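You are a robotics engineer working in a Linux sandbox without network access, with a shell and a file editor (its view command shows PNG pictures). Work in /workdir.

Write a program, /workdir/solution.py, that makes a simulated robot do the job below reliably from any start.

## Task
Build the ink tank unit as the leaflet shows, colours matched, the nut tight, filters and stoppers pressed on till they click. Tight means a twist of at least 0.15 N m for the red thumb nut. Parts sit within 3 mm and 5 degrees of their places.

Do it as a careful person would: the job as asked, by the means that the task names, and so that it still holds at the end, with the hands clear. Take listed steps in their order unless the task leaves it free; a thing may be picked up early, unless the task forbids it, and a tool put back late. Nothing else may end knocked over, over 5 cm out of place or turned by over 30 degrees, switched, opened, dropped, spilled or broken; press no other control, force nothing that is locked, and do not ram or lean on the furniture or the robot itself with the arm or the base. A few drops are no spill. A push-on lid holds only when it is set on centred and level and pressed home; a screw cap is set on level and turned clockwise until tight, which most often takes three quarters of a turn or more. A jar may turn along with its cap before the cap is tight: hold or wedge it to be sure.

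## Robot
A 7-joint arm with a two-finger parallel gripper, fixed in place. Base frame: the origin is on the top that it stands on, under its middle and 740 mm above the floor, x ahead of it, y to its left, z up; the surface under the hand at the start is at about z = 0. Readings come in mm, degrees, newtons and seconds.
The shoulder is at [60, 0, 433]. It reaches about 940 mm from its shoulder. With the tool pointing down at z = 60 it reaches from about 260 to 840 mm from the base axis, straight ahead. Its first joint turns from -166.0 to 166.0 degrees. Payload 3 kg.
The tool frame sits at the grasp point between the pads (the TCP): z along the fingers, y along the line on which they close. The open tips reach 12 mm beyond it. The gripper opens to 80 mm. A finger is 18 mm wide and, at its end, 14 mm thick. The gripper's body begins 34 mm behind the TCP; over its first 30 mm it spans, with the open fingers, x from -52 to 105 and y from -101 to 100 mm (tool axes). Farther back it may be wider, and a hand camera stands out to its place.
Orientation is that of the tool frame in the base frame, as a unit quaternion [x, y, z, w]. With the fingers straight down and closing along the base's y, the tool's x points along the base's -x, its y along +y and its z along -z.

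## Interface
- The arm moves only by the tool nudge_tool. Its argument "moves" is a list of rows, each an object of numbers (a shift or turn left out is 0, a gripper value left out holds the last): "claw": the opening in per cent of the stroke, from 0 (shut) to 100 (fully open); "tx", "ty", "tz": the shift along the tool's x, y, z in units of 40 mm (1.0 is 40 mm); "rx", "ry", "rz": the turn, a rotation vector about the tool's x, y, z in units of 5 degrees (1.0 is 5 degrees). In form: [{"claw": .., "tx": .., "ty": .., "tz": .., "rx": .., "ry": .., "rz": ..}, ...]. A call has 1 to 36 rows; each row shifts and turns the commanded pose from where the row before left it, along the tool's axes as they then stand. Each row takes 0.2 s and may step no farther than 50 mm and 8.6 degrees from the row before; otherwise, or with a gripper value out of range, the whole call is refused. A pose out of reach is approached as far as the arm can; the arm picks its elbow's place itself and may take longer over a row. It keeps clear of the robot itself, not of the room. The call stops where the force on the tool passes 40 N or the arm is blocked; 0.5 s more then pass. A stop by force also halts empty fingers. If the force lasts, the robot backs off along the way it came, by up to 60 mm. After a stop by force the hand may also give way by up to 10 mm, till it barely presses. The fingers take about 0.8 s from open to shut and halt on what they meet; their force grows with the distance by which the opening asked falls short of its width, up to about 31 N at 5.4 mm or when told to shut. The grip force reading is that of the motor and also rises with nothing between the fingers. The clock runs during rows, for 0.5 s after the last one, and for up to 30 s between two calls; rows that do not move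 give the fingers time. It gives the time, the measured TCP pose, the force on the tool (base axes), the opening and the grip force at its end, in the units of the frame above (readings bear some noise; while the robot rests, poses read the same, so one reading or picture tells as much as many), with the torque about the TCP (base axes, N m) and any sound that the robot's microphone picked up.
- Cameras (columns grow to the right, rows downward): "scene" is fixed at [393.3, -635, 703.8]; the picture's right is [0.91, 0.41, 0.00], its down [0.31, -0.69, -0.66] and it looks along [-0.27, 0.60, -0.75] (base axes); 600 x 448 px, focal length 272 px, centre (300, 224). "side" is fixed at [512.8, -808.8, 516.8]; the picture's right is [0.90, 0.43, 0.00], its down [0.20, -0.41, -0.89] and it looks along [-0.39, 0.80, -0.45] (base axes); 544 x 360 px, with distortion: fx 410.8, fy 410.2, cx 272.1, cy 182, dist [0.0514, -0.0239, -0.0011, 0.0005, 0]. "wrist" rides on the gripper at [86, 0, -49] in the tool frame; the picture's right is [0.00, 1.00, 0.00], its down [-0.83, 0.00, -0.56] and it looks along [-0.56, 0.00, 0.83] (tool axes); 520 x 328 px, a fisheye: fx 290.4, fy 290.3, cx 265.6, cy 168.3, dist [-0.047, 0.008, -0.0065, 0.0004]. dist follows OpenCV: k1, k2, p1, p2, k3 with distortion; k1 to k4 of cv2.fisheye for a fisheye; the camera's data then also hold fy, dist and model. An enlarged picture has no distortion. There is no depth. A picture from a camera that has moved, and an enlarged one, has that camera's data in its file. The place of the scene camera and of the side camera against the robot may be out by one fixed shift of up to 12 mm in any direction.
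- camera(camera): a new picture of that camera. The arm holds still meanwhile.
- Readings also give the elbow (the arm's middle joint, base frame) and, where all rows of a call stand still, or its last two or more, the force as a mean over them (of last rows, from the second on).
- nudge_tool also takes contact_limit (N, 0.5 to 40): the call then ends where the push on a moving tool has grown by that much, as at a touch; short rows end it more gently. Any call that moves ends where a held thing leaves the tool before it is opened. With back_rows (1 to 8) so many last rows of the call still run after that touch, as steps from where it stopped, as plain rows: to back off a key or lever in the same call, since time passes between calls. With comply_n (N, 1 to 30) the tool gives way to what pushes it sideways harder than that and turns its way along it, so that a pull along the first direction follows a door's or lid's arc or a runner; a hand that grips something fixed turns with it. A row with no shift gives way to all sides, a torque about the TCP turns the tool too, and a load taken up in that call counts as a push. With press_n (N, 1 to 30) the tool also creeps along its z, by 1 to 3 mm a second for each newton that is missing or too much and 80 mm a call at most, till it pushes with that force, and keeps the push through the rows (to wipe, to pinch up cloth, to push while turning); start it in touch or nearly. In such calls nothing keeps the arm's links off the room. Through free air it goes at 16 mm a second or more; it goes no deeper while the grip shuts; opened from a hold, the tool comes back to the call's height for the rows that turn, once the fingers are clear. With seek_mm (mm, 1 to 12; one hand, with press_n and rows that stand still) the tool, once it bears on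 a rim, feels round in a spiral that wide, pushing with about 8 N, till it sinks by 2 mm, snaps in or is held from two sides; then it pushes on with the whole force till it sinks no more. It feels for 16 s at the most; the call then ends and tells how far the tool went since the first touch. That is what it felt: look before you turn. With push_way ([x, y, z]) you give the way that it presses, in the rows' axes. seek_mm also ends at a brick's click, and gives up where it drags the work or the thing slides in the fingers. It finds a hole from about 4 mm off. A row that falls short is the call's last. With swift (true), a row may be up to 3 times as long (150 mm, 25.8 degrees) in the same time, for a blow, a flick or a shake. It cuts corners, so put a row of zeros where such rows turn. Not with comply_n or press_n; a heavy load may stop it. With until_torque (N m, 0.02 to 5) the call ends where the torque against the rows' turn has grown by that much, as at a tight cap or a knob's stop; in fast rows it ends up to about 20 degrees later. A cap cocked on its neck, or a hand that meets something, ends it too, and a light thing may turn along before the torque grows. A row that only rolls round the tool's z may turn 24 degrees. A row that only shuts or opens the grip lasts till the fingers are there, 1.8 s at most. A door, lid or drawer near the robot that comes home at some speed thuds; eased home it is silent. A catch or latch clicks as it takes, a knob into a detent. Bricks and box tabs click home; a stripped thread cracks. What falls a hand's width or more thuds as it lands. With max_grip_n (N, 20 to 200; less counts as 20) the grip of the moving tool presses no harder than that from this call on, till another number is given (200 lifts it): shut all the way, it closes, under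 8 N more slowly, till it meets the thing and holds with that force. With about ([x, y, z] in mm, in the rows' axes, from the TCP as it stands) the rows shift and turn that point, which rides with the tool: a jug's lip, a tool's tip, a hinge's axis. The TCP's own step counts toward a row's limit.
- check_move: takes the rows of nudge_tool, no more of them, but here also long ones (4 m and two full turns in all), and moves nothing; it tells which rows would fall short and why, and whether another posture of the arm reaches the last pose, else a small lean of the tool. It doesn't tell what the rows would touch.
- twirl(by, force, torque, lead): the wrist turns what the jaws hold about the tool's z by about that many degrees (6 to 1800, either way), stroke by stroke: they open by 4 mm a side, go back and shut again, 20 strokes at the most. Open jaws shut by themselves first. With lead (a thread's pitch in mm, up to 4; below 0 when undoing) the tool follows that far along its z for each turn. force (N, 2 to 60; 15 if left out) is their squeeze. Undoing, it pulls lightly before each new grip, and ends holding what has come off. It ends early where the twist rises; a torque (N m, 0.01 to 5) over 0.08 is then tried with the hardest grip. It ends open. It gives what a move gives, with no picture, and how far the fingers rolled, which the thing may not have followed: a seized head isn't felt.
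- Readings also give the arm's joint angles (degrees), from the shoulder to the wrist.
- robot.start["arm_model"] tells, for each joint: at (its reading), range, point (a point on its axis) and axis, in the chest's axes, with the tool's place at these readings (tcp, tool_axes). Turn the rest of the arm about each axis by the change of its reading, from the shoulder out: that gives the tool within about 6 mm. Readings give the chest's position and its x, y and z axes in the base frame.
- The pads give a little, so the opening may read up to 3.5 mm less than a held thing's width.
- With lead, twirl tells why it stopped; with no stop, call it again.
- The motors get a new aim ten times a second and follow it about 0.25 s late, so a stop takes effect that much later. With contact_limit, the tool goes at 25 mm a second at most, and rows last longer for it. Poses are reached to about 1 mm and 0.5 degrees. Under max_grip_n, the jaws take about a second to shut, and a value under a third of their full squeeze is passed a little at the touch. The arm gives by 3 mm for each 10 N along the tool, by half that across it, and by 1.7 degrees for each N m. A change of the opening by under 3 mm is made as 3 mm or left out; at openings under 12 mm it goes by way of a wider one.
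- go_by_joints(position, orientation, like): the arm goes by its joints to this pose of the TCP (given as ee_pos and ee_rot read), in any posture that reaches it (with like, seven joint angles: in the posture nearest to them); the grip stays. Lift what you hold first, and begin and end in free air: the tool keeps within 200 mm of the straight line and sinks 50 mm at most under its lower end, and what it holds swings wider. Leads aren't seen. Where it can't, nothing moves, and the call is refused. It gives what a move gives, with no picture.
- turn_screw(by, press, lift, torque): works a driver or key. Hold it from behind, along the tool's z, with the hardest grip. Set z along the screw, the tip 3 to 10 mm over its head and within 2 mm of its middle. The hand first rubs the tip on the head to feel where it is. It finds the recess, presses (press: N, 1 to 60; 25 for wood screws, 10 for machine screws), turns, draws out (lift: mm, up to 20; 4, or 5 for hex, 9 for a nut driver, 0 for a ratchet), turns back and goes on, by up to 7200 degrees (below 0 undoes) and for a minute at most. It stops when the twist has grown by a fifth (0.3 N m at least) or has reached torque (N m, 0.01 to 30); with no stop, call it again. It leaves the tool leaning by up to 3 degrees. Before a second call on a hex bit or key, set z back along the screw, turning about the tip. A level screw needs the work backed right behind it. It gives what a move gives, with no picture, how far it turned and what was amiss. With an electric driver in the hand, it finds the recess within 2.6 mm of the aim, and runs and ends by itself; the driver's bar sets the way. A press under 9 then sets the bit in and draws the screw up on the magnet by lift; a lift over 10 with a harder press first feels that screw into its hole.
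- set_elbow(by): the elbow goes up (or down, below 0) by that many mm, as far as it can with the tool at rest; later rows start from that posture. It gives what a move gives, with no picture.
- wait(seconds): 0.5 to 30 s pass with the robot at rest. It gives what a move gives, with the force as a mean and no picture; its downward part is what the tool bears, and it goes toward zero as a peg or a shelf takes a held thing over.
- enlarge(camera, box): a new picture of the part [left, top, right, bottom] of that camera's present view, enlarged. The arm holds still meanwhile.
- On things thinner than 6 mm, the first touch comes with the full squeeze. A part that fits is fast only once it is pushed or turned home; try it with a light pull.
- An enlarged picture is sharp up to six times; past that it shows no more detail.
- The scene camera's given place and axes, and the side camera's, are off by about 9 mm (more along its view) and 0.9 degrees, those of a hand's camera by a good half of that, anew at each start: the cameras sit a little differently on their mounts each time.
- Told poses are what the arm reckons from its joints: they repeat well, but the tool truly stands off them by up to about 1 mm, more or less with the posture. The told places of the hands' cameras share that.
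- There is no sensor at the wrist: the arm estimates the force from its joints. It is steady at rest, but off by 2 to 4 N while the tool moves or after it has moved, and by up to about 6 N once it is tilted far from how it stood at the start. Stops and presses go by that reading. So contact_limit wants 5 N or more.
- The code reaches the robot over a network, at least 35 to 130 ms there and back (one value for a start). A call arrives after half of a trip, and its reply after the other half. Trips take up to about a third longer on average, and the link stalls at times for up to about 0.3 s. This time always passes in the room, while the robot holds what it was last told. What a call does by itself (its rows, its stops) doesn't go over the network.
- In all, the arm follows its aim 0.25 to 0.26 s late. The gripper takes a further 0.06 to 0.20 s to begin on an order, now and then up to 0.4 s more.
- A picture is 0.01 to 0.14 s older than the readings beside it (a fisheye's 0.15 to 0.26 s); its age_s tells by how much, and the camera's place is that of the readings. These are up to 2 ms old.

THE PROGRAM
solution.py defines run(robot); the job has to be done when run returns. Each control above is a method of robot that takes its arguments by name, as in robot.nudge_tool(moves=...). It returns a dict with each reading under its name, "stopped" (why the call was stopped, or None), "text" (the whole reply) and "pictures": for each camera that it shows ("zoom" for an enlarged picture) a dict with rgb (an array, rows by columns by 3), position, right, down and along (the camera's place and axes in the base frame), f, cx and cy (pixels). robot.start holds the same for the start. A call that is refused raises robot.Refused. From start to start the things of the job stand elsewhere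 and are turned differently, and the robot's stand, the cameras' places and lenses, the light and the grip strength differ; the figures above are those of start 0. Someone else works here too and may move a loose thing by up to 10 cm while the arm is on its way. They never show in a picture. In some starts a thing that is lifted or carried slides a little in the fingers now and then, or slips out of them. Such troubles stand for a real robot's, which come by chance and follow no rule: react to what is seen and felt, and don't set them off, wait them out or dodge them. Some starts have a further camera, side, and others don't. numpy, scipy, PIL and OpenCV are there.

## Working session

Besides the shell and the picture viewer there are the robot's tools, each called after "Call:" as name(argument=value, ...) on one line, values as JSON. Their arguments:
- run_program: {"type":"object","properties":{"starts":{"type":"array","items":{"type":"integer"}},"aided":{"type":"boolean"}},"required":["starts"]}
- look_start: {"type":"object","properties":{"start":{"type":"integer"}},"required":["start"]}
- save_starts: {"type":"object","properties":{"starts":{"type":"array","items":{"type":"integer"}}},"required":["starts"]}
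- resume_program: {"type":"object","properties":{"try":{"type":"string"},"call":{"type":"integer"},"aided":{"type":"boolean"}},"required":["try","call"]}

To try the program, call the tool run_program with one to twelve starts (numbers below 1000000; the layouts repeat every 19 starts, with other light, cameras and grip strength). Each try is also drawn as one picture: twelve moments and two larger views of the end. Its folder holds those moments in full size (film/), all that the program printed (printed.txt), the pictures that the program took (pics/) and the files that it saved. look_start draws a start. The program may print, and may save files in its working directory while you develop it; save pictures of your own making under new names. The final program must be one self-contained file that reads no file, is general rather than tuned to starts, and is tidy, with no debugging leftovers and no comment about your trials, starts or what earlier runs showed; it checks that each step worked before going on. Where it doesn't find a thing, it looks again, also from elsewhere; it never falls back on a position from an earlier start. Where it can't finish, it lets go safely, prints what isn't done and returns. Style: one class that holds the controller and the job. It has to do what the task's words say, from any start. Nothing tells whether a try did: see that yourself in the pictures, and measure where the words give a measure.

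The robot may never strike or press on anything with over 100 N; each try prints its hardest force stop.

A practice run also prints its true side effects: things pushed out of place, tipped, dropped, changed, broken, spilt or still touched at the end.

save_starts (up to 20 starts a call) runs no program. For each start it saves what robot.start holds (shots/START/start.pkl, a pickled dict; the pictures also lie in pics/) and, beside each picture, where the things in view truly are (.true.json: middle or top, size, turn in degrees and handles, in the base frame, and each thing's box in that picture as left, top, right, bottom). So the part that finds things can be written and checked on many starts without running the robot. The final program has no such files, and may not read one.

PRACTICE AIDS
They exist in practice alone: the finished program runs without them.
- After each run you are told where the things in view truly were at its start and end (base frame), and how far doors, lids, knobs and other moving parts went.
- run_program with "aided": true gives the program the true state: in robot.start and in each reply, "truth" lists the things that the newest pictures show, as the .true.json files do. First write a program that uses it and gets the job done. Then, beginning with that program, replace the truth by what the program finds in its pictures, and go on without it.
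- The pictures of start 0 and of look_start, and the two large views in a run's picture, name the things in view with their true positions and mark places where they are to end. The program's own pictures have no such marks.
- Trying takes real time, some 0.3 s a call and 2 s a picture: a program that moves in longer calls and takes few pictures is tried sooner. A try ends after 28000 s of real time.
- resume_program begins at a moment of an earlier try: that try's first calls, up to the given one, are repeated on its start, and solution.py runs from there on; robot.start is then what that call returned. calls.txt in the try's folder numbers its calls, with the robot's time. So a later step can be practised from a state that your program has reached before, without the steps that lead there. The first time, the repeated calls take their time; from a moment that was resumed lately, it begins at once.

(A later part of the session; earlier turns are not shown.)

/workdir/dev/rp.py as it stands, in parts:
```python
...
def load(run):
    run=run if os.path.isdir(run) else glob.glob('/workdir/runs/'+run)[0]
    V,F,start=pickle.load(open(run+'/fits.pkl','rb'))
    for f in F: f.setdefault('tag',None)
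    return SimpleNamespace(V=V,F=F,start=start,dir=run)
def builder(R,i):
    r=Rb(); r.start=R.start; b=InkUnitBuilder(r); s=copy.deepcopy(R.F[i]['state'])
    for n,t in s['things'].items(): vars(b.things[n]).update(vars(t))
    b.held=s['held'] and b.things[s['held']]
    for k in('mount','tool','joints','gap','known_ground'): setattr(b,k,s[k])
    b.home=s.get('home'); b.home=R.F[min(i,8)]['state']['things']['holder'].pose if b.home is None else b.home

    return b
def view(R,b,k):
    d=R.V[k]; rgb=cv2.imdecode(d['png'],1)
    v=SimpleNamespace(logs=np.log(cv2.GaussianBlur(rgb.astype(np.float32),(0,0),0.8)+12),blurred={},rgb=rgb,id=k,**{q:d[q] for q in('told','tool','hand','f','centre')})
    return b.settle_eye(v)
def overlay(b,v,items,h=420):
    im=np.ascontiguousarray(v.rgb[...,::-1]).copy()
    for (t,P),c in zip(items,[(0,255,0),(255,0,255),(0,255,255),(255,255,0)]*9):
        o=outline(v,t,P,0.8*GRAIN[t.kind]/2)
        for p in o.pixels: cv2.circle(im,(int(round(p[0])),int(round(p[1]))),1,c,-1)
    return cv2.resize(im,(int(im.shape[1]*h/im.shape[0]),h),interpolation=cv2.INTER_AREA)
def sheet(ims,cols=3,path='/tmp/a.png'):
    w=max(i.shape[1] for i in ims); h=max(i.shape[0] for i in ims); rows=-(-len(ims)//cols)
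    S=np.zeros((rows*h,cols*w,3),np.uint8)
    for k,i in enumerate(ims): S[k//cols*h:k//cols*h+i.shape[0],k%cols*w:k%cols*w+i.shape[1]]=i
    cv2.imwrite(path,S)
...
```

```bash
cd /workdir && cat dev/log.py; cat dev/rp.py; cat dev/g.sh; cat dev/mkx.py; cat dev/sub.py
```

```text
# ---- practice harness
import time,pickle,copy,sys,traceback
np.set_printoptions(precision=1,suppress=True,linewidth=200)
LOG=open('log.txt','w'); FITS=[]; VIEWS=[]; CUR={}
def log(*a): print(*a,file=LOG,flush=True)
class Spy:
    def __init__(s,r): s.r=r; s.n=0; s.truth={}; s.t=0
    def __getattr__(s,k):
        a=getattr(s.r,k)
        if k in('start','Refused'): return a
        def call(**kw):
            s.n+=1
            try: r=a(**kw)
            except s.r.Refused as e: log('   #%d'%s.n,k,'REFUSED',e); s.n-=1; raise
            s.t=r.get('time',s.t)
            for t in r.get('truth',[]) or []: s.truth[t['name']]=t
            if k=='enlarge': s.rgb=r['pictures']['zoom']['rgb']; return r
            extra=[l for l in r['text'].split('\n') if l.strip() and not l.startswith(('time','ee_','force:','ft_','finger','gripper_','joint a','joints allow','mean force','elbow','chest','truth'))]
            opts={q:v for q,v in kw.items() if q in('contact_limit','press_n','seek_mm','by')}
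            if opts or r['stopped'] or 'sound' in r['text'] or 'heard' in r['text'] or (k=='nudge_tool' and kw['moves'][0].get('claw')==0) or 0:
                log('   #%d'%s.n,k,opts,np.array(r['ee_pos']),'F',np.array(r['force']),'gap',r['finger_gap'],np.array(r['joint angles']).round() if k=='twirl' or r['stopped'] and 'limit' in r['stopped'] else '',' | '.join(extra).split('; the commanded')[0][:260],repr(r['heard']) if 'heard' in r else '')
            return r
        return call
def wrap(name,after=None,before=None):
    f=getattr(InkUnitBuilder,name)
    def g(self,*a,**k):
        if before: before(self,*a,**k)
        t0=time.process_time(); old=CUR.get('in'); CUR['in']=name if name not in('fit','sightings','settled','look') else old
        try: r=f(self,*a,**k)
        finally: CUR['in']=old
        CUR['dt']=time.process_time()-t0
        if after: after(self,r,*a,**k)
        return r
    setattr(InkUnitBuilder,name,g)
def state(b): return copy.deepcopy(dict(things=b.things,held=b.held and b.held.name,mount=b.mount,tool=b.tool,joints=b.joints,gap=b.gap,known_ground=b.known_ground,home=b.home))
def terr(b,t,P):
    n={'holder':'ink tank holder','thumb nut':'red thumb nut'}.get(t.name,t.name.replace(' tank',' ink tank').replace(' filter',' air filter'))
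    u=b.robot.truth.get(n)
    if not u or t.kind=='leaflet': return ''
    c=carry(P,(0,0,{'tank':41.5,'bar':0,'holder':52.5}.get(t.kind) if t.kind not in TURNED else TURNED[t.kind][-1][2]/2))
    return 'err %s'%(c-u['centre'])
def after_look(b,v,*a):
    v.id=len(VIEWS); VIEWS.append(dict(png=cv2.imencode('.jpg',b.robot.rgb,[1,98,cv2.IMWRITE_JPEG_SAMPLING_FACTOR,cv2.IMWRITE_JPEG_SAMPLING_FACTOR_444])[1],told=v.told,tool=v.tool,hand=v.hand,f=v.f,centre=v.centre,tag=CUR.get('in')))
wrap('look',after_look)
def after_fit(b,r,t,guess,views,*a,**k):
    if CUR.get('s') or t.kind=='fingers': return
    FITS.append(dict(name=t.name,views=[v.id for v in views],guess=guess,pose=r.pose,args=a,kw=k,state=state(b),tag=CUR.get('in'),fn='fit'))
    d=r.pose@np.linalg.inv(guess)
    log('  fit%d'%(len(FITS)-1),CUR.get('in'),t.name,'share %.2f ev %.1f'%(r.share,r.evidence),'moved',b.middle(t,r.pose)-b.middle(t,guess),turn_of(d),terr(b,t,r.pose))
wrap('fit',after_fit)
def after_s(b,F,t,views,*a,**k):
    CUR['s']=0; FITS.append(dict(name=t.name,views=[v.id for v in views],pose=F[0].pose if F else None,args=a,kw=k,state=state(b),tag=CUR.get('in'),fn='sightings'))
    log('  sight%d'%(len(FITS)-1),CUR.get('in'),t.name,['%.2f/%.1f'%(f.share,f.evidence) for f in F[:3]],*([b.middle(t,F[0].pose),'axis',F[0].pose[:3,2],terr(b,t,F[0].pose)] if F else []),'%.1fs'%CUR['dt'])
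wrap('sightings',after_s,lambda *a,**k:CUR.update(s=1))
for n in('get_bearings','survey','examine','locate','check_grip','sight_unit','watch_tanks','search','come_over'): wrap(n)
wrap('mount_by_fingers',lambda b,r:log('fingers',r[0]))
wrap('work_on',None,lambda b,t:log('== %s call %d t %.0f cpu %.0f'%(t.name,b.robot.n,b.robot.t,time.process_time())))
def after_take(b,r,t):
    FITS.append(dict(name=t.name,state=state(b),fn='take'))
    log('  take%d'%(len(FITS)-1),None if r is None else 'cost %.1f w %.0f tool z %s at %s part in hand %s'%(r.cost,r.width,r.tool[:3,2].round(2).tolist(),r.tool[:3,3],r.grip[:3,3]),'%.1fs'%CUR['dt'])
wrap('direct_take',after_take); wrap('roundabout_take',after_take); wrap('close_on'); wrap('slide_back',None,lambda b:log('  SLIDE'))
wrap('set_on',lambda b,r,t:log('  set_on done')); wrap('lower',lambda b,r,*a:log('  lower left %.1f'%r))
wrap('height_on_seat',lambda b,r,t:log('  height',r))
wrap('lay_down',lambda b,r:log('  laid'))
wrap('route',lambda b,r,j:r is None and log('  NO ROUTE',b.joints,j))
wrap('recover',None,lambda b:log('  RECOVER'))
wrap('face',lambda b,r,*a,**k:r or log('  NO FACE',a[:2]))
_print=print
def print(*a,**k):
    _print(*a,**k)
    if not k: log('!!',*a)
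def run(robot):
    b=InkUnitBuilder(Spy(robot))
    try: b.build()
    finally:
        log('end t %.0f cpu %.0f calls %d'%(b.robot.t,time.process_time(),b.robot.n))
        pickle.dump((VIEWS,FITS,robot.start),open('fits.pkl','wb'))
"""replay helper: load fits.pkl of a run"""
import sys,pickle,copy,numpy as np,cv2,glob,os
from types import SimpleNamespace
np.set_printoptions(precision=1,suppress=True,linewidth=200)
src=''.join(open(f).read() for f in sorted(glob.glob('/workdir/src/[a-y]_*.py')))
exec(compile(src,'sol','exec'),globals())
class Rb:
    class Refused(Exception): pass
def load(run):
    run=run if os.path.isdir(run) else glob.glob('/workdir/runs/'+run)[0]
    V,F,start=pickle.load(open(run+'/fits.pkl','rb'))
    for f in F: f.setdefault('tag',None)
    return SimpleNamespace(V=V,F=F,start=start,dir=run)
def builder(R,i):
    r=Rb(); r.start=R.start; b=InkUnitBuilder(r); s=copy.deepcopy(R.F[i]['state'])
    for n,t in s['things'].items(): vars(b.things[n]).update(vars(t))
    b.held=s['held'] and b.things[s['held']]
    for k in('mount','tool','joints','gap','known_ground'): setattr(b,k,s[k])
    b.home=s.get('home'); b.home=R.F[min(i,8)]['state']['things']['holder'].pose if b.home is None else b.home

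    return b
def view(R,b,k):
    d=R.V[k]; rgb=cv2.imdecode(d['png'],1)
    v=SimpleNamespace(logs=np.log(cv2.GaussianBlur(rgb.astype(np.float32),(0,0),0.8)+12),blurred={},rgb=rgb,id=k,**{q:d[q] for q in('told','tool','hand','f','centre')})
    return b.settle_eye(v)
def overlay(b,v,items,h=420):
    im=np.ascontiguousarray(v.rgb[...,::-1]).copy()
    for (t,P),c in zip(items,[(0,255,0),(255,0,255),(0,255,255),(255,255,0)]*9):
        o=outline(v,t,P,0.8*GRAIN[t.kind]/2)
        for p in o.pixels: cv2.circle(im,(int(round(p[0])),int(round(p[1]))),1,c,-1)
    return cv2.resize(im,(int(im.shape[1]*h/im.shape[0]),h),interpolation=cv2.INTER_AREA)
def sheet(ims,cols=3,path='/tmp/a.png'):
    w=max(i.shape[1] for i in ims); h=max(i.shape[0] for i in ims); rows=-(-len(ims)//cols)
    S=np.zeros((rows*h,cols*w,3),np.uint8)
    for k,i in enumerate(ims): S[k//cols*h:k//cols*h+i.shape[0],k%cols*w:k%cols*w+i.shape[1]]=i
    cv2.imwrite(path,S)
def show(R,ids,cols=3,h=380):
    ims=[]
    for i in ids:
        f=R.F[i]; b=builder(R,i); t=b.things[f['name']]
        for k in f['views'][:3]:
            im=overlay(b,view(R,b,k),[(t,f['pose'])] if f['pose'] is not None else [],h); cv2.putText(im,'%d %s'%(i,f['name']),(5,18),0,0.6,(255,255,255),2); ims.append(im)
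    sheet(ims,cols)
if __name__=='__main__':
    show(load(sys.argv[1]),[int(a) for a in sys.argv[2:]])
#!/bin/bash
# short digest of run logs
for d in /workdir/runs/$1*; do echo "#### $(basename $d)"; grep -E "!!|NO ROUTE|NO FACE|REFUSED|laid|^end|search|passed its|blocked|thud" $d/log.txt | grep -v "sight.* search" | cut -c1-${2:-170}; done
"""mkx.py run fit_index script -> builds solution.py that resumes with that state"""
import sys,base64,zlib,subprocess; sys.path.insert(0,'/workdir/dev')
exec(open('/workdir/dev/s10.py').read().split('def plan')[0])
R=load(sys.argv[1]); i=int(sys.argv[2]); b=withtrays(R,i)
st={k:v for k,v in R.start.items() if k in('arm_model','chest position','ee_pos','ee_rot','finger_gap','joint angles')}
st['pictures']={'wrist':{k:v for k,v in R.start['pictures']['wrist'].items() if k!='rgb'}}
blob=base64.b85encode(zlib.compress(pickle.dumps((st,b.things,b.mount,b.known_ground,b.held and b.held.name,b.home)))).decode()
open('/tmp/x_state.py','w').write('''
def resumed(robot):
    import base64,zlib
    st,things,mount,ground,held,home=pickle.loads(zlib.decompress(base64.b85decode(%r)))
    st['pictures']['wrist']['rgb']=np.zeros((328,520,3))
    class W:
        start=st
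        def __getattr__(s,k): return getattr(robot,k)
    b=InkUnitBuilder(Spy(W()))
    for n,t in things.items(): vars(b.things[n]).update(vars(t))
    b.mount,b.known_ground,b.held=mount,ground,held and b.things[held]; b.home=home; b.rest(); return b
def run(robot):
    b=resumed(robot)
    try: experiment(b)
    finally: pickle.dump((VIEWS,FITS,b.robot.start),open('fits.pkl','wb'))
def experiment(b): b.build()
'''%blob)
subprocess.run(['./mk.sh','dev/log.py','/tmp/x_state.py']+sys.argv[3:],cwd='/workdir')
def sub(f,a,b,n=1):
    f='/workdir/src/'+{'A':'a_head','B':'b_shapes','C':'c_motion','D':'d_look','E':'e_sight','F':'f_find','G':'g_plan','H':'h_job'}[f]+'.py'
    s=open(f).read(); assert s.count(a)>=1,(f,a); assert n==0 or s.count(a)==1,('many',f,a); open(f,'w').write(s.replace(a,b))
```

```bash
cd /workdir && grep -n "" runs/036_start14/log.txt | sed -n '/== clamp bar/,$p' | cut -c1-230 | head -90
```

```text
179:== clamp bar call 208 t 344 cpu 83
180:  sight137 examine clamp bar ['0.91/8.2', '0.10/-4.7'] [230.7 173.3  19. ] axis [ 0. -0.  1.] err [ 0.7 -0.7 -0. ] 0.4s
181:  fit138 examine clamp bar share 0.89 ev 8.0 moved [ 0.  -0.1 -0. ] [-0.  0.  0.] err [ 0.7 -0.9 -0. ]
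182:  fit139 examine fittings tray share 0.00 ev -0.0 moved [0. 0. 0.] [ 0.  0. -0.] 
183:  fit140 examine tank tray share 0.53 ev 2.8 moved [ 0.5 -0.7 -0.1] [ 0.  -0.   0.1] 
184:  take141 cost 7.8 w 13 tool z [-0.29, -0.05, -0.96] at [231.7 173.3  24.8] part in hand [-0.7 -0.3  5.9] 0.1s
185:  fit142 close_on clamp bar share 0.85 ev 5.6 moved [ 0.3  0.6 -0. ] [ 0. -0.  0.] err [ 1.  -0.2 -0. ]
186:   #227 nudge_tool {'contact_limit': 7.0} [232.1 174.4  25. ] F [ 0.7  1.1 -1.1] gap 21.4   
187:  lower left 0.0
188:   #228 nudge_tool {} [232.6 174.8  27. ] F [-0.4  0.6  5.8] gap 12.9   
189:  fit143 check_grip clamp bar share 0.74 ev 3.0 moved [-0.8  0.9 -1.2] [-0.1 -0.1 -0.1] err [-0.7 -0.7 -0.5]
190:  fit144 check_grip clamp bar share 0.75 ev 3.1 moved [-0.8  0.9 -1.2] [-0.1 -0.1 -0.1] err [-0.8 -0.7 -0.5]
191:  fit145 check_grip clamp bar share 0.74 ev 3.0 moved [-0.8  0.9 -1.1] [-0.2 -0.2 -0.1] err [-0.8 -0.7 -0.4]
192:  fit146 check_grip clamp bar share 0.74 ev 3.0 moved [-0.8  0.9 -1.1] [-0.2 -0.2 -0.1] err [-0.8 -0.6 -0.4]
193:  fit147 check_grip clamp bar share 0.74 ev 3.1 moved [-0.5  0.6 -1.4] [-7.  -7.2 -0. ] err [-0.8 -0.7 -0.6]
194:  fit148 check_grip clamp bar share 0.68 ev 2.5 moved [ 1.5 -1.2  1.1] [ 5.6  5.7 -0. ] err [ 1.8 -3.1  1.8]
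195:  fit149 check_grip clamp bar share 0.35 ev -0.5 moved [-0.8  0.6 -0.9] [-3.1 -3.7  1.3] err [-1.5 -0.3  0.1]
196:  fit150 check_grip clamp bar share 0.40 ev 0.0 moved [-0.7  0.6 -1.4] [1.7 2.5 1.5] err [ 0.1 -1.7 -0.7]
197:  fit151 check_grip clamp bar share 0.00 ev -0.0 moved [ 0. -0.  0.] [-0. -0.  0.] err [-1.2 -0.4  1.5]
198:  fit152 check_grip clamp bar share 0.39 ev -0.1 moved [-1.2  1.1 -1.5] [ 8.9 10.6  2. ] err [ 0.1 -1.8 -0.4]
199:  fit153 sight_unit holder share 0.56 ev 2.9 moved [ 1.   0.2 -0.6] [-0.   0.  -0.4] err [-0.2 -1.4 -0.8]
200:  fit154 sight_unit holder share 0.55 ev 2.7 moved [ 1.1  0.3 -0.5] [-0.   0.  -0.5] err [-0.2 -1.3 -0.7]
201:   #239 nudge_tool {'contact_limit': 7.0} [438.  -61.6 116.9] F [-2.1  1.3 -0.3] gap 12.9  stopped in row 10: the force on the tool changed by as much as was asked 
202:  lower left 2.1
203:   #240 nudge_tool {'press_n': 10.0, 'seek_mm': 4} [436.2 -61.8  97.5] F [1.5 3.6 1.1] gap 12.9  the tool went since the first touch: [-1.6, -0.5, 0.4] | stopped in row 10: it sank and bears again, or is held from two sides 
204:  set_on done
205:  fit155 sight_unit holder share 0.60 ev 4.2 moved [-0.1 -0.1 -1.1] [-0.   0.  -0.1] err [-0.3 -1.4 -1.3]
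206:  fit156 sight_unit holder share 0.60 ev 4.2 moved [-0.1 -0.1 -1.1] [-0.   0.  -0.1] err [-0.3 -1.4 -1.3]
207:  fit157 height_on_seat clamp bar share 0.92 ev 6.2 moved [-0.6 -0.2  1.7] [0.8 0.5 0.1] err [ 0.1 -0.6  0.9]
208:  fit158 height_on_seat clamp bar share 0.92 ev 6.2 moved [-0.6 -0.2  1.7] [0.8 0.5 0.1] err [ 0.1 -0.6  0.9]
209:  fit159 height_on_seat clamp bar share 0.92 ev 6.1 moved [-0.5 -0.3 -0.3] [ 0.3 -0.   0.1] err [ 0.3 -0.7  1.9]
210:  fit160 height_on_seat clamp bar share 0.92 ev 6.1 moved [-0.5 -0.3 -0.3] [ 0.3 -0.   0.1] err [ 0.3 -0.7  1.9]
211:  fit161 height_on_seat clamp bar share 0.93 ev 6.2 moved [-0.4 -0.3 -3. ] [ 0.2 -0.1  0.1] err [ 0.3 -0.7  2.2]
212:  fit162 height_on_seat clamp bar share 0.93 ev 6.2 moved [-0.4 -0.3 -3. ] [ 0.2 -0.1  0.1] err [ 0.3 -0.7  2.2]
213:  fit163 height_on_seat clamp bar share 0.93 ev 6.2 moved [-0.5 -0.3 -5.9] [ 0.2 -0.1  0.1] err [ 0.3 -0.7  2.3]
214:  fit164 height_on_seat clamp bar share 0.93 ev 6.2 moved [-0.5 -0.3 -5.9] [ 0.2 -0.1  0.1] err [ 0.3 -0.7  2.3]
215:  height 2.971016789408253
216:!! Trouble with the clamp bar: the clamp bar doesn't sit fast yet.
217:  RECOVER
218:== clamp bar call 246 t 406 cpu 86
219:  sight165 examine clamp bar ['0.10/-4.7', '0.07/-5.2', '0.06/-5.4'] [454.1 -36.   89.8] axis [-0.  0.  1.] err [19.1 24.  -0.2] 0.5s
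220:  sight166 search clamp bar ['0.45/0.5', '0.44/0.3', '0.43/0.3'] [564.8 115.5  16.4] axis [-0. -0.  1.] err [129.8 175.5 -73.6] 2.1s
221:  sight167 search clamp bar ['0.38/-0.2', '0.36/-0.4', '0.28/-1.2'] [ 456.2 -117.3   39.1] axis [-0.  0.  1.] err [ 21.2 -57.3 -50.9] 0.7s
222:  sight168 search clamp bar ['0.78/4.2', '0.43/0.3', '0.43/0.3'] [424.  -57.5 105.1] axis [-0. -0.  1.] err [-11.    2.5  15.1] 0.9s
223:  sight169 examine clamp bar ['0.08/-4.9', '0.04/-5.6'] [408.7 -73.4 103.1] axis [-0.  0.  1.] err [-26.3 -13.4  13.1] 0.4s
224:  sight170 examine clamp bar ['0.40/0.0'] [590.4  99.7  15.7] axis [ 0. -0.  1.] err [155.4 159.7 -74.3] 0.4s
225:  sight171 examine clamp bar ['0.55/2.1'] [581.7 108.3  14.2] axis [-0.  0.  1.] err [146.7 168.3 -75.8] 0.5s
226:  fit172 examine clamp bar share 0.54 ev 2.0 moved [ 0.3 -0.3 -0. ] [0. 0. 0.] err [147.  168.  -75.8]
227:  fit173 examine fittings tray share 0.36 ev -0.3 moved [-1.9  4.2 -0. ] [-0.  -0.   0.1] 
228:  fit174 examine tank tray share 0.44 ev 0.8 moved [ 2.  -0.7 -0.1] [ 0.   0.  -0.2] 
229:  take175 None 0.0s
230:!! Trouble with the clamp bar: I find no way to take the clamp bar.
231:  RECOVER
232:== clamp bar call 271 t 447 cpu 93
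233:  sight176 examine clamp bar ['0.39/-0.1'] [593.1  94.5  16.3] axis [-0.  0.  1.] err [158.1 154.5 -73.7] 0.4s
234:  sight177 examine clamp bar [] 0.5s
235:  sight178 search clamp bar ['0.48/0.8', '0.43/0.3', '0.41/0.1'] [ 585.8 -110.8   16.2] axis [ 0. -0.  1.] err [150.8 -50.8 -73.8] 1.9s
236:  sight179 search clamp bar ['0.46/0.6', '0.40/-0.1', '0.39/-0.1'] [463.3 -38.7  35.1] axis [ 0. -0.  1.] err [ 28.3  21.3 -54.9] 0.7s
237:  sight180 search clamp bar ['0.44/0.5', '0.21/-1.8', '0.13/-2.3'] [475.8 -19.7  87.1] axis [-0. -0.  1.] err [40.8 40.3 -2.9] 0.7s
238:  sight181 examine clamp bar ['0.37/-0.5', '0.18/-3.1', '0.09/-4.5'] [ 569.5 -135.5   15.1] axis [0. 0. 1.] err [134.5 -75.5 -74.9] 0.5s
239:  sight182 examine clamp bar ['0.39/-0.1', '0.32/-1.6', '0.09/-5.5'] [ 569.  -136.3   14.6] axis [0. 0. 1.] err [134.  -76.3 -75.4] 0.7s
240:  sight183 examine clamp bar ['0.15/-3.2', '0.09/-4.3'] [439.3 -19.9  47.7] axis [ 0. -0.  1.] err [  4.3  40.1 -42.3] 0.5s
241:  sight184 examine clamp bar ['0.36/-0.6', '0.12/-4.3', '0.10/-4.8'] [474.1 -36.1  79. ] axis [-0. -0.  1.] err [ 39.1  23.9 -11. ] 0.6s
242:  sight185 examine clamp bar ['0.21/-3.6', '0.10/-5.8', '0.07/-6.4'] [474.6 -36.5  84.7] axis [ 0. -0.  1.] err [39.6 23.5 -5.3] 0.9s
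243:  sight186 search clamp bar ['0.42/0.2', '0.38/-0.2', '0.29/-1.0'] [363.3  68.8  16.3] axis [-0. -0.  1.] err [-71.7 128.8 -73.7] 1.8s
244:  sight187 search clamp bar ['0.45/0.6', '0.39/-0.1', '0.24/-1.6'] [465.6 -37.2  43.4] axis [-0.  0.  1.] err [ 30.6  22.8 -46.6] 0.7s
245:  sight188 search clamp bar ['0.18/-2.3', '0.16/-2.6', '0.14/-2.7'] [476.1 -19.8  98.7] axis [-0. -0.  1.] err [41.1 40.2  8.7] 0.6s
246:  sight189 examine clamp bar ['0.22/-2.7', '0.15/-3.9', '0.08/-4.8'] [377.1  86.4  14.8] axis [0. 0. 1.] err [-57.9 146.4 -75.2] 0.4s
247:  sight190 examine clamp bar ['0.20/-3.3', '0.11/-4.4', '0.10/-4.7'] [ 546.1 -135.5   23.3] axis [-0.  0.  1.] err [111.1 -75.5 -66.7] 0.6s
248:  sight191 search clamp bar ['0.47/1.0', '0.32/-1.0', '0.27/-1.8'] [725.7 -97.9   5. ] axis [-0.  0.  1.] err [290.7 -37.9 -85. ] 10.5s
249:  sight192 search clamp bar ['0.60/3.1', '0.15/-3.2'] [467.2 -28.3  43.7] axis [0. 0. 1.] err [ 32.2  31.7 -46.3] 2.3s
250:  sight193 search clamp bar ['0.61/3.0', '0.53/2.0', '0.11/-4.5'] [495.4 -17.7  87.7] axis [-0. -0.  1.] err [60.4 42.3 -2.3] 2.4s
251:  sight194 examine clamp bar ['0.10/-4.8', '0.08/-4.9', '0.08/-4.9'] [460.5  15.1  85. ] axis [0. 0. 1.] err [25.5 75.1 -5. ] 0.5s
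252:  sight195 examine clamp bar ['0.45/0.7', '0.12/-4.2'] [728.4 -98.6   9.1] axis [ 0. -0.  1.] err [293.4 -38.6 -80.9] 0.5s
253:  sight196 examine clamp bar ['0.29/-2.2', '0.25/-2.7', '0.11/-5.4'] [730.7 -99.1  14.1] axis [0. 0. 1.] err [295.7 -39.1 -75.9] 0.8s
254:  sight197 search clamp bar ['0.40/-0.0', '0.40/-0.0', '0.36/-0.2'] [-141.1 -349.6   15.1] axis [ 0. -0.  1.] err [-576.1 -289.6  -74.9] 11.0s
255:  sight198 search clamp bar ['0.71/3.4', '0.54/1.6', '0.44/0.5'] [445.3 -31.1  43.1] axis [ 0. -0.  1.] err [ 10.3  28.9 -46.9] 2.2s
256:  sight199 search clamp bar ['0.60/3.1', '0.45/0.8', '0.37/-0.4'] [430.9 -50.9 102.5] axis [-0.  0.  1.] err [-4.1  9.1 12.5] 2.6s
257:  sight200 examine clamp bar ['0.28/-1.9', '0.18/-2.8'] [457.  -22.1  50.2] axis [ 0. -0.  1.] err [ 22.   37.9 -39.8] 0.3s
258:  sight201 examine clamp bar ['0.08/-5.1'] [414.3 -30.6 105.6] axis [0. 0. 1.] err [-20.7  29.4  15.6] 0.4s
259:  sight202 examine clamp bar ['0.31/-1.5', '0.19/-3.1', '0.09/-4.0'] [432.3   1.   40.2] axis [ 0. -0.  1.] err [ -2.7  61.  -49.8] 0.4s
260:  sight203 search clamp bar ['0.47/0.9', '0.45/0.8', '0.46/0.8'] [ 762.7 -349.6   13.6] axis [-0. -0.  1.] err [ 327.7 -289.6  -76.4] 9.1s
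261:  sight204 search clamp bar ['0.61/2.5', '0.60/2.3', '0.29/-1.5'] [467.  -51.3  42.4] axis [ 0. -0.  1.] err [ 32.    8.7 -47.6] 2.0s
262:  sight205 search clamp bar ['0.60/3.2', '0.23/-2.7', '0.22/-2.9'] [449.3 -67.4 105. ] axis [-0. -0.  1.] err [14.3 -7.4 15. ] 2.2s
263:  sight206 examine clamp bar ['0.43/0.6', '0.08/-5.2', '0.06/-5.4'] [439.6 -77.9 106.6] axis [0. 0. 1.] err [  4.6 -17.9  16.6] 0.5s
264:  sight207 examine clamp bar ['0.22/-3.4', '0.07/-6.4', '0.04/-7.0'] [437.4 -81.4 115. ] axis [0. 0. 1.] err [  2.4 -21.4  25. ] 0.7s
265:  sight208 examine clamp bar ['0.46/1.0'] [470.7 -34.5  44.2] axis [-0.  0.  1.] err [ 35.7  25.5 -45.8] 0.3s
266:  sight209 examine clamp bar ['0.23/-3.2'] [468.7 -36.5  41.7] axis [0. 0. 1.] err [ 33.7  23.5 -48.3] 0.5s
267:  sight210 examine clamp bar ['0.43/0.4', '0.03/-5.4'] [ 763.5 -347.5   15.5] axis [ 0. -0.  1.] err [ 328.5 -287.5  -74.5] 0.4s
268:  sight211 examine clamp bar ['0.44/0.7', '0.06/-6.4', '0.05/-6.7'] [ 761.  -350.8   16.3] axis [ 0. -0.  1.] err [ 326.  -290.8  -73.7] 0.7s
```

```bash
cd /workdir && grep -n "" runs/036_start9/log.txt | sed -n '/== cyan tank/,$p' | cut -c1-230 | grep -v "examine .* tray" | head -60
```

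```text
32:== cyan tank call 57 t 82 cpu 66
33:  sight30 examine cyan tank ['0.80/8.3', '0.80/8.3', '0.80/8.2'] [196.4 207.5  42.8] axis [0. 0. 1.] err [ 0.4  0.5 -1.2] 1.8s
34:  fit31 examine cyan tank share 0.79 ev 8.0 moved [ 0.2  0.1 -0. ] [-0.  0.  0.] err [ 0.6  0.6 -0.2]
37:  fit34 watch_tanks yellow tank share 0.63 ev 2.7 moved [-1.4  1.4 -0.8] [ 2.  -0.9 -0.9] err [-1.3  1.9 -2.9]
38:  fit35 watch_tanks black tank share 0.00 ev -0.0 moved [0. 0. 0.] [-0. -0. -0.] err [ 0.4  0.  -0.9]
39:  take36 None 0.0s
40:  take37 cost 5.1 w 40 tool z [-0.43, -0.1, -0.9] at [198.  208.   80.3] part in hand [31.1  0.  67.1] 0.3s
41:  fit38 close_on cyan tank share 0.80 ev 5.0 moved [-0.7 -0.6 -0. ] [0.  0.  0.3] err [-0.1 -0.  -0.2]
42:   #79 nudge_tool {'contact_limit': 7.0} [197.5 207.7  80.2] F [1.  0.6 0.2] gap 48.0   
43:  lower left 0.0
44:   #80 nudge_tool {} [197.5 207.8  80.3] F [1.  0.4 0.5] gap 39.4   
45:   #83 go_by_joints {} [197.3 207.2 197. ] F [0.1 0.  0.1] gap 0.0  stopped: the held thing left the tool 
46:!! Trouble with the cyan tank: the held thing left the tool.
47:  RECOVER
48:== cyan tank call 84 t 152 cpu 69
49:  sight39 examine cyan tank ['0.27/-2.7', '0.27/-2.7', '0.25/-3.1'] [195.3 205.1  42.5] axis [-0.  -0.1  1. ] err [-12.9  71.8  19.5] 2.4s
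50:  sight40 search cyan tank ['0.21/-2.0', '0.20/-2.0', '0.19/-2.1'] [206.  177.1  41.2] axis [0. 0. 1.] err [-2.  44.1 18.2] 0.6s
51:  sight41 search cyan tank [] 0.0s
52:  sight42 search cyan tank [] 0.0s
53:  sight43 search cyan tank ['0.23/-1.6', '0.21/-1.8', '0.17/-2.2'] [214.1 175.2  37. ] axis [-0. -0.  1.] err [ 6.1 42.2 14. ] 0.8s
54:  sight44 search cyan tank ['0.27/-1.3', '0.26/-1.4', '0.26/-1.5'] [370.8 242.2  52.9] axis [-1.  -0.1  0. ] err [158.8 108.7  25.9] 0.7s
55:  sight45 search cyan tank [] 0.0s
56:  sight46 search cyan tank ['0.20/-3.5', '0.19/-3.6', '0.19/-3.6'] [194.5 193.5  46.7] axis [-0. -0.  1.] err [-13.6  60.5  23.7] 4.3s
57:  sight47 search cyan tank ['0.16/-4.2', '0.16/-4.3', '0.16/-4.3'] [427.1 231.2  67.7] axis [-0. -0.  1.] err [219.1  98.2  44.7] 1.7s
58:  sight48 search cyan tank ['0.20/-2.8', '0.17/-2.8', '0.20/-2.8'] [460.4 211.  113.4] axis [0.8 0.6 0. ] err [255.5  80.5  86.4] 1.2s
59:  sight49 search cyan tank ['0.20/-2.7', '0.15/-3.1'] [240.8 144.9  28.2] axis [-1.   0.2  0. ] err [28.9 12.5  1.2] 3.8s
60:  sight50 search cyan tank ['0.14/-3.6', '0.15/-3.8', '0.12/-3.9'] [349.7 224.5  64.7] axis [0. 0. 1.] err [141.7  91.6  41.7] 1.5s
61:  sight51 search cyan tank ['0.20/-2.3', '0.19/-2.5', '0.20/-2.5'] [358.9 202.  126. ] axis [-0. -0.  1.] err [150.8  69.  103. ] 1.2s
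62:  sight52 search cyan tank ['0.17/-4.1', '0.14/-4.1'] [199.7 189.   46.7] axis [-0. -0.  1.] err [-8.3 56.  23.7] 3.5s
63:  sight53 search cyan tank ['0.17/-2.7', '0.16/-3.1', '0.18/-3.2'] [366.6 236.8  54.1] axis [ 1.   0.2 -0. ] err [162.5 104.4  27.1] 1.5s
64:  sight54 search cyan tank ['0.26/-2.1', '0.26/-2.1', '0.23/-2.6'] [447.  183.7 125.5] axis [-0.  0.  1.] err [238.8  50.8 102.5] 1.2s
65:!! Trouble with the cyan tank: I don't find the cyan tank.
66:  RECOVER
67:== cyan tank call 192 t 326 cpu 96
68:  sight55 examine cyan tank ['0.05/-6.2', '0.09/-6.4', '0.05/-7.4'] [193.2 180.3  28. ] axis [ 0.8 -0.6 -0. ] err [-11.5  45.    0.9] 1.8s
69:  sight56 search cyan tank [] 0.3s
70:  sight57 search cyan tank [] 0.0s
71:  sight58 search cyan tank [] 0.0s
72:  sight59 search cyan tank [] 0.8s
73:  sight60 search cyan tank ['0.18/-2.3', '0.18/-2.3', '0.17/-2.4'] [350.2 232.3  68.7] axis [0. 0. 1.] err [142.2  99.3  45.7] 0.7s
74:  sight61 search cyan tank [] 0.0s
75:  sight62 search cyan tank ['0.18/-3.9', '0.16/-3.9', '0.17/-3.9'] [202.  195.4  46.3] axis [-0. -0.  1.] err [-6.2 62.3 23.3] 4.0s
76:  sight63 search cyan tank ['0.14/-4.5', '0.14/-4.6', '0.13/-4.6'] [437.4 219.3  73.9] axis [-0. -0.  1.] err [229.3  86.2  50.9] 1.6s
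77:  sight64 search cyan tank ['0.18/-2.7', '0.18/-2.7', '0.17/-2.9'] [463.8 209.8 113.6] axis [0.8 0.6 0. ] err [259.   79.3  86.6] 1.2s
78:  sight65 search cyan tank ['0.16/-4.3', '0.15/-4.4', '0.15/-4.4'] [187.3 188.6  41.6] axis [0. 0. 1.] err [-20.7  55.6  18.6] 4.1s
79:  sight66 search cyan tank ['0.17/-3.4', '0.15/-3.4', '0.16/-3.5'] [347.3 230.4  74.9] axis [-0. -0.  1.] err [139.2  97.4  51.9] 1.5s
80:  sight67 search cyan tank ['0.20/-2.4', '0.18/-2.7', '0.18/-2.7'] [337.7 208.1 126.2] axis [-0. -0.  1.] err [129.7  75.1 103.2] 1.1s
81:  sight68 search cyan tank ['0.15/-3.0', '0.20/-3.6', '0.14/-5.0'] [198.7 157.2  35.1] axis [ 1. -0.  0.] err [-5.3 24.1  8.1] 3.7s
82:  sight69 search cyan tank ['0.22/-2.7', '0.19/-3.3', '0.18/-3.5'] [420.4 219.1  68.2] axis [ 0. -0.  1.] err [212.4  86.1  45.2] 1.7s
83:  sight70 search cyan tank ['0.26/-2.2', '0.13/-2.4', '0.23/-2.6'] [445.3 186.2 126.2] axis [0. 0. 1.] err [237.3  53.2 103.2] 1.1s
84:!! Trouble with the cyan tank: I don't find the cyan tank.
85:  RECOVER
86:== cyan tank call 298 t 502 cpu 123
87:  sight71 examine cyan tank ['0.14/-4.4', '0.12/-4.9', '0.08/-6.7'] [202.6 234.   25.5] axis [ 0.3 -1.  -0. ] err [-4.3 97.2 -1.5] 1.7s
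88:  sight72 search cyan tank ['0.26/-1.4', '0.23/-1.8', '0.19/-2.1'] [206.7 178.7  34.5] axis [-0.  0.  1.] err [-1.4 45.7 11.5] 0.5s
89:  sight73 search cyan tank [] 0.0s
90:  sight74 search cyan tank [] 0.0s
91:  sight75 search cyan tank ['0.24/-1.6', '0.22/-1.7', '0.20/-2.0'] [213.1 175.3  37.6] axis [ 0. -0.  1.] err [ 5.2 42.3 14.6] 0.7s
92:  sight76 search cyan tank ['0.24/-1.7', '0.22/-1.9', '0.19/-2.2'] [341.9 231.8  68.8] axis [0. 0. 1.] err [133.9  98.8  45.8] 0.6s
93:  sight77 search cyan tank [] 0.0s
```

```bash
cd /workdir && grep -n "" runs/036_start10/log.txt | sed -n '/== yellow stopper/,$p' | cut -c1-230 | grep -v "examine .* tray" | grep -v "check_grip" | head -60; cat dev/s10.py
```

```text
494:== yellow stopper call 695 t 1318 cpu 143
495:  sight307 examine yellow stopper ['0.95/6.0', '0.95/6.0', '0.60/2.1'] [169.4  10.4  13.7] axis [-0.8 -0.5  0. ] err [-0.6  0.  -0.3] 0.4s
496:  fit308 examine yellow stopper share 0.93 ev 5.9 moved [ 0.4 -0.  -0. ] [ 0.  -0.   0.1] err [-0.2  0.   0.3]
499:  take311 None 0.2s
500:!! Trouble with the yellow stopper: I find no way to take the yellow stopper.
501:  RECOVER
502:== yellow stopper call 705 t 1337 cpu 149
503:  sight312 examine yellow stopper ['0.94/6.0', '0.94/6.0', '0.58/2.0'] [169.4  10.4  13.8] axis [-0.8 -0.5  0. ] err [-0.6  0.1 -0.2] 0.3s
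504:  fit313 examine yellow stopper share 0.94 ev 5.9 moved [ 0.3 -0.  -0. ] [ 0.  -0.   0.1] err [-0.3  0.1  0.3]
507:  take316 None 0.2s
508:!! Trouble with the yellow stopper: I find no way to take the yellow stopper.
509:  RECOVER
510:== black stopper call 713 t 1351 cpu 155
511:  sight317 examine black stopper ['0.89/4.9', '0.88/4.9', '0.57/1.7'] [ 231.  -194.8   13.7] axis [-0.   1.  -0.1] err [-1.  -0.  -1.1] 0.4s
512:  fit318 examine black stopper share 0.85 ev 4.8 moved [ 0.   0.1 -0. ] [ 0.  -0.  -0.1] err [-1.   0.   0.5]
515:  take321 None 0.2s
516:  take322 cost 6.3 w 16 tool z [-0.01, 0.24, -0.97] at [ 230.8 -187.6   20.9] part in hand [-18.5  -0.   -0.3] 2.8s
517:  fit323 close_on black stopper share 0.77 ev 2.8 moved [-0.  1. -0.] [-0.   0.   0.2] err [-1.   1.   0.5]
518:   #732 nudge_tool {'contact_limit': 7.0} [ 230.8 -186.6   21. ] F [-0.6  0.5 -0.4] gap 23.7   
519:  lower left 0.0
520:   #733 nudge_tool {} [ 230.8 -186.6   21. ] F [-0.6  0.6 -0.3] gap 14.1   
521:   #739 nudge_tool {'contact_limit': 7.0} [ 346.  -117.6   21.3] F [0.4 0.5 1.4] gap 14.1  stopped in row 16: the force on the tool changed by as much as was asked 
522:  lower left 4.4
523:  laid
524:== black stopper call 741 t 1400 cpu 160
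525:  sight324 examine black stopper ['0.87/5.6', '0.40/0.0', '0.39/-0.1'] [ 347.  -110.5   12.9] axis [-0.2 -1.   0. ] err [-0.7 -0.2 -1.1] 0.4s
526:  fit325 examine black stopper share 0.83 ev 5.2 moved [ 0.1 -0.2 -0. ] [-0.   0.   0.2] err [-0.6 -0.4  0.3]
529:  take328 cost 7.0 w 16 tool z [0.13, 0.73, -0.67] at [ 345.3 -120.9   21.7] part in hand [ 8.9  0.  20.9] 0.4s
530:  fit329 close_on black stopper share 0.83 ev 3.3 moved [ 0.3  0.8 -0. ] [ 0.  -0.   0.2] err [-0.4  0.4  0.3]
531:   #756 nudge_tool {'contact_limit': 7.0} [ 346.5 -120.4   22.2] F [ 0.7  1.6 -2. ] gap 24.0   
532:  lower left 0.0
533:   #757 nudge_tool {} [ 346.5 -120.4   22.3] F [ 0.9  1.4 -1.6] gap 13.8   
535:  fit331 sight_unit holder share 0.60 ev 2.8 moved [-1.3 -0.7 -0.6] [ 0.   0.  -0.2] err [-1.  -0.7 -0.8]
536:  fit332 sight_unit holder share 0.60 ev 2.8 moved [-1.3 -0.7 -0.6] [ 0.   0.  -0.2] err [-1.  -0.7 -0.8]
537:  fit333 sight_unit black tank share 0.76 ev 3.4 moved [-0.1 -0.2  0. ] [0.1 0.  0.8] err [-1.6 -0.9  0.3]
538:   #768 nudge_tool {'contact_limit': 7.0} [257.4 170.7 112.2] F [ 0.7  0.6 -0.9] gap 14.4  stopped in row 10: the force on the tool changed by as much as was asked 
539:  lower left -0.1
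540:   #769 nudge_tool {'contact_limit': 7.0} [257.5 170.7 108.8] F [0.1 1.1 0.4] gap 14.4  stopped in row 5: the force on the tool changed by as much as was asked 
541:  lower left 2.0
542:   #770 nudge_tool {'press_n': 28.0, 'seek_mm': 3} [257.4 170.3 107.5] F [ 1.5  1.  -0.7] gap 14.6  the tool went since the first touch: [0.0, -0.5, -1.1] | heard: snap | stopped in row 10: it sank and bears again, or is held 
543:  set_on done
544:== yellow stopper call 772 t 1449 cpu 162
545:  sight334 examine yellow stopper ['0.94/6.0', '0.94/5.9', '0.57/1.8'] [169.4  10.4  13.8] axis [-0.8 -0.5 -0. ] err [-0.6  0.1 -0.2] 0.3s
546:  fit335 examine yellow stopper share 0.93 ev 5.9 moved [ 0.3 -0.  -0. ] [ 0.  -0.   0.2] err [-0.3  0.1  0.3]
549:  take338 None 0.2s
550:!! Trouble with the yellow stopper: I find no way to take the yellow stopper.
551:  RECOVER
552:== yellow stopper call 786 t 1473 cpu 167
553:  sight339 examine yellow stopper ['0.95/6.0', '0.95/6.0', '0.55/1.6'] [169.4  10.4  13.8] axis [-0.8 -0.6  0. ] err [-0.6  0.1 -0.2] 0.3s
554:  fit340 examine yellow stopper share 0.93 ev 5.9 moved [ 0.3 -0.  -0. ] [ 0. -0.  0.] err [-0.2  0.   0.3]
557:  take343 None 0.2s
558:!! Trouble with the yellow stopper: I find no way to take the yellow stopper.
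559:  RECOVER
560:== yellow stopper call 794 t 1486 cpu 173
561:  sight344 examine yellow stopper ['0.95/6.0', '0.95/6.0', '0.57/1.8'] [169.3  10.5  13.8] axis [-0.8 -0.5 -0. ] err [-0.6  0.2 -0.2] 0.3s
562:  fit345 examine yellow stopper share 0.95 ev 6.0 moved [ 0.3 -0.  -0. ] [ 0.  -0.   0.2] err [-0.3  0.2  0.3]
565:  take348 None 0.2s
566:!! Trouble with the yellow stopper: I find no way to take the yellow stopper.
567:  RECOVER
568:== yellow stopper call 802 t 1500 cpu 178
import sys,time; sys.path.insert(0,'/workdir/dev')
from rp import *
def withtrays(R,i):
    b=builder(R,i)
    if b.trays[0].pose is None:
        j=[i for i,f in enumerate(R.F) if f['tag']=='survey'][0]; b0=builder(R,j); b0.find_trays([view(R,b0,k) for k in R.F[j]['views']])
        for t,u in zip(b.trays,b0.trays): t.pose,t.doubt=u.pose,u.doubt
    b.known_ground=cv2.convexHull(np.vstack([b.known_ground[:,0],corners(b.floors()[1:])[:,:2]]).astype(np.float32))
    return b
def plan(b,t):
    t0=time.time(); k=b.direct_take(t); s='direct'
    if k is None:
        try: k=b.roundabout_take(t)
        except RuntimeError as e: print(t.name,e); return
        for n,rests in enumerate(b.resting_poses(t)):
            L=b.laying(t,k.grip,k.width,*rests)
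            if L: break
        g=L.tool@k.grip; s='set %d cost %.1f goal %s axis %s tool z %.0f'%(n,L.cost,b.middle(t,g),g[:3,2].round(2).tolist(),np.degrees(np.arccos(-L.tool[2,2])))
    else: s+=' set cost %.1f'%b.setting(t,k.grip,k.width).cost
    print(t.name,b.middle(t),'cost %.1f pitch %.0f'%(k.cost,np.degrees(np.arccos(-k.tool[2,2]))),s,'%.1fs'%(time.time()-t0))
if __name__=='__main__':
  for run,ids in (('024_start0',(231,236,255,260,290)),('024_start2',(234,239,262)),('024_start3',(200,224,249,253,263)),('024_start5',(161,224,227,230))):
    R=load(run)
    for i in ids:
        b=withtrays(R,i); print(run,i,end=' '); plan(b,b.things[R.F[i]['name']])
```

```bash
cd /workdir && cat > /tmp/v1.py <<'E'
import sys; sys.path.insert(0,'/workdir/dev')
from rp import *
ims=[]
R=load('036_start9')
for i in (39,40,43,49):
    f=R.F[i]; b=builder(R,i)
    for k in f['views'][:2 if i!=49 else 0]:
        ims.append(overlay(b,view(R,b,k),[],400))
R=load('036_start10')
for i in (307,):
    f=R.F[i]; b=builder(R,i)
    for k in f['views'][:2]:
        ims.append(overlay(b,view(R,b,k),[(b.things[f['name']],f['pose'])],400))
sheet(ims,3)
E
python3 /tmp/v1.py; ls runs/036_start9 runs/036_start10
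```

```text
runs/036_start10:
calls.txt
film
film.png
fits.pkl
log.txt
pics
printed.txt
solution.py

runs/036_start9:
calls.txt
film
film.png
fits.pkl
log.txt
pics
printed.txt
solution.py
```

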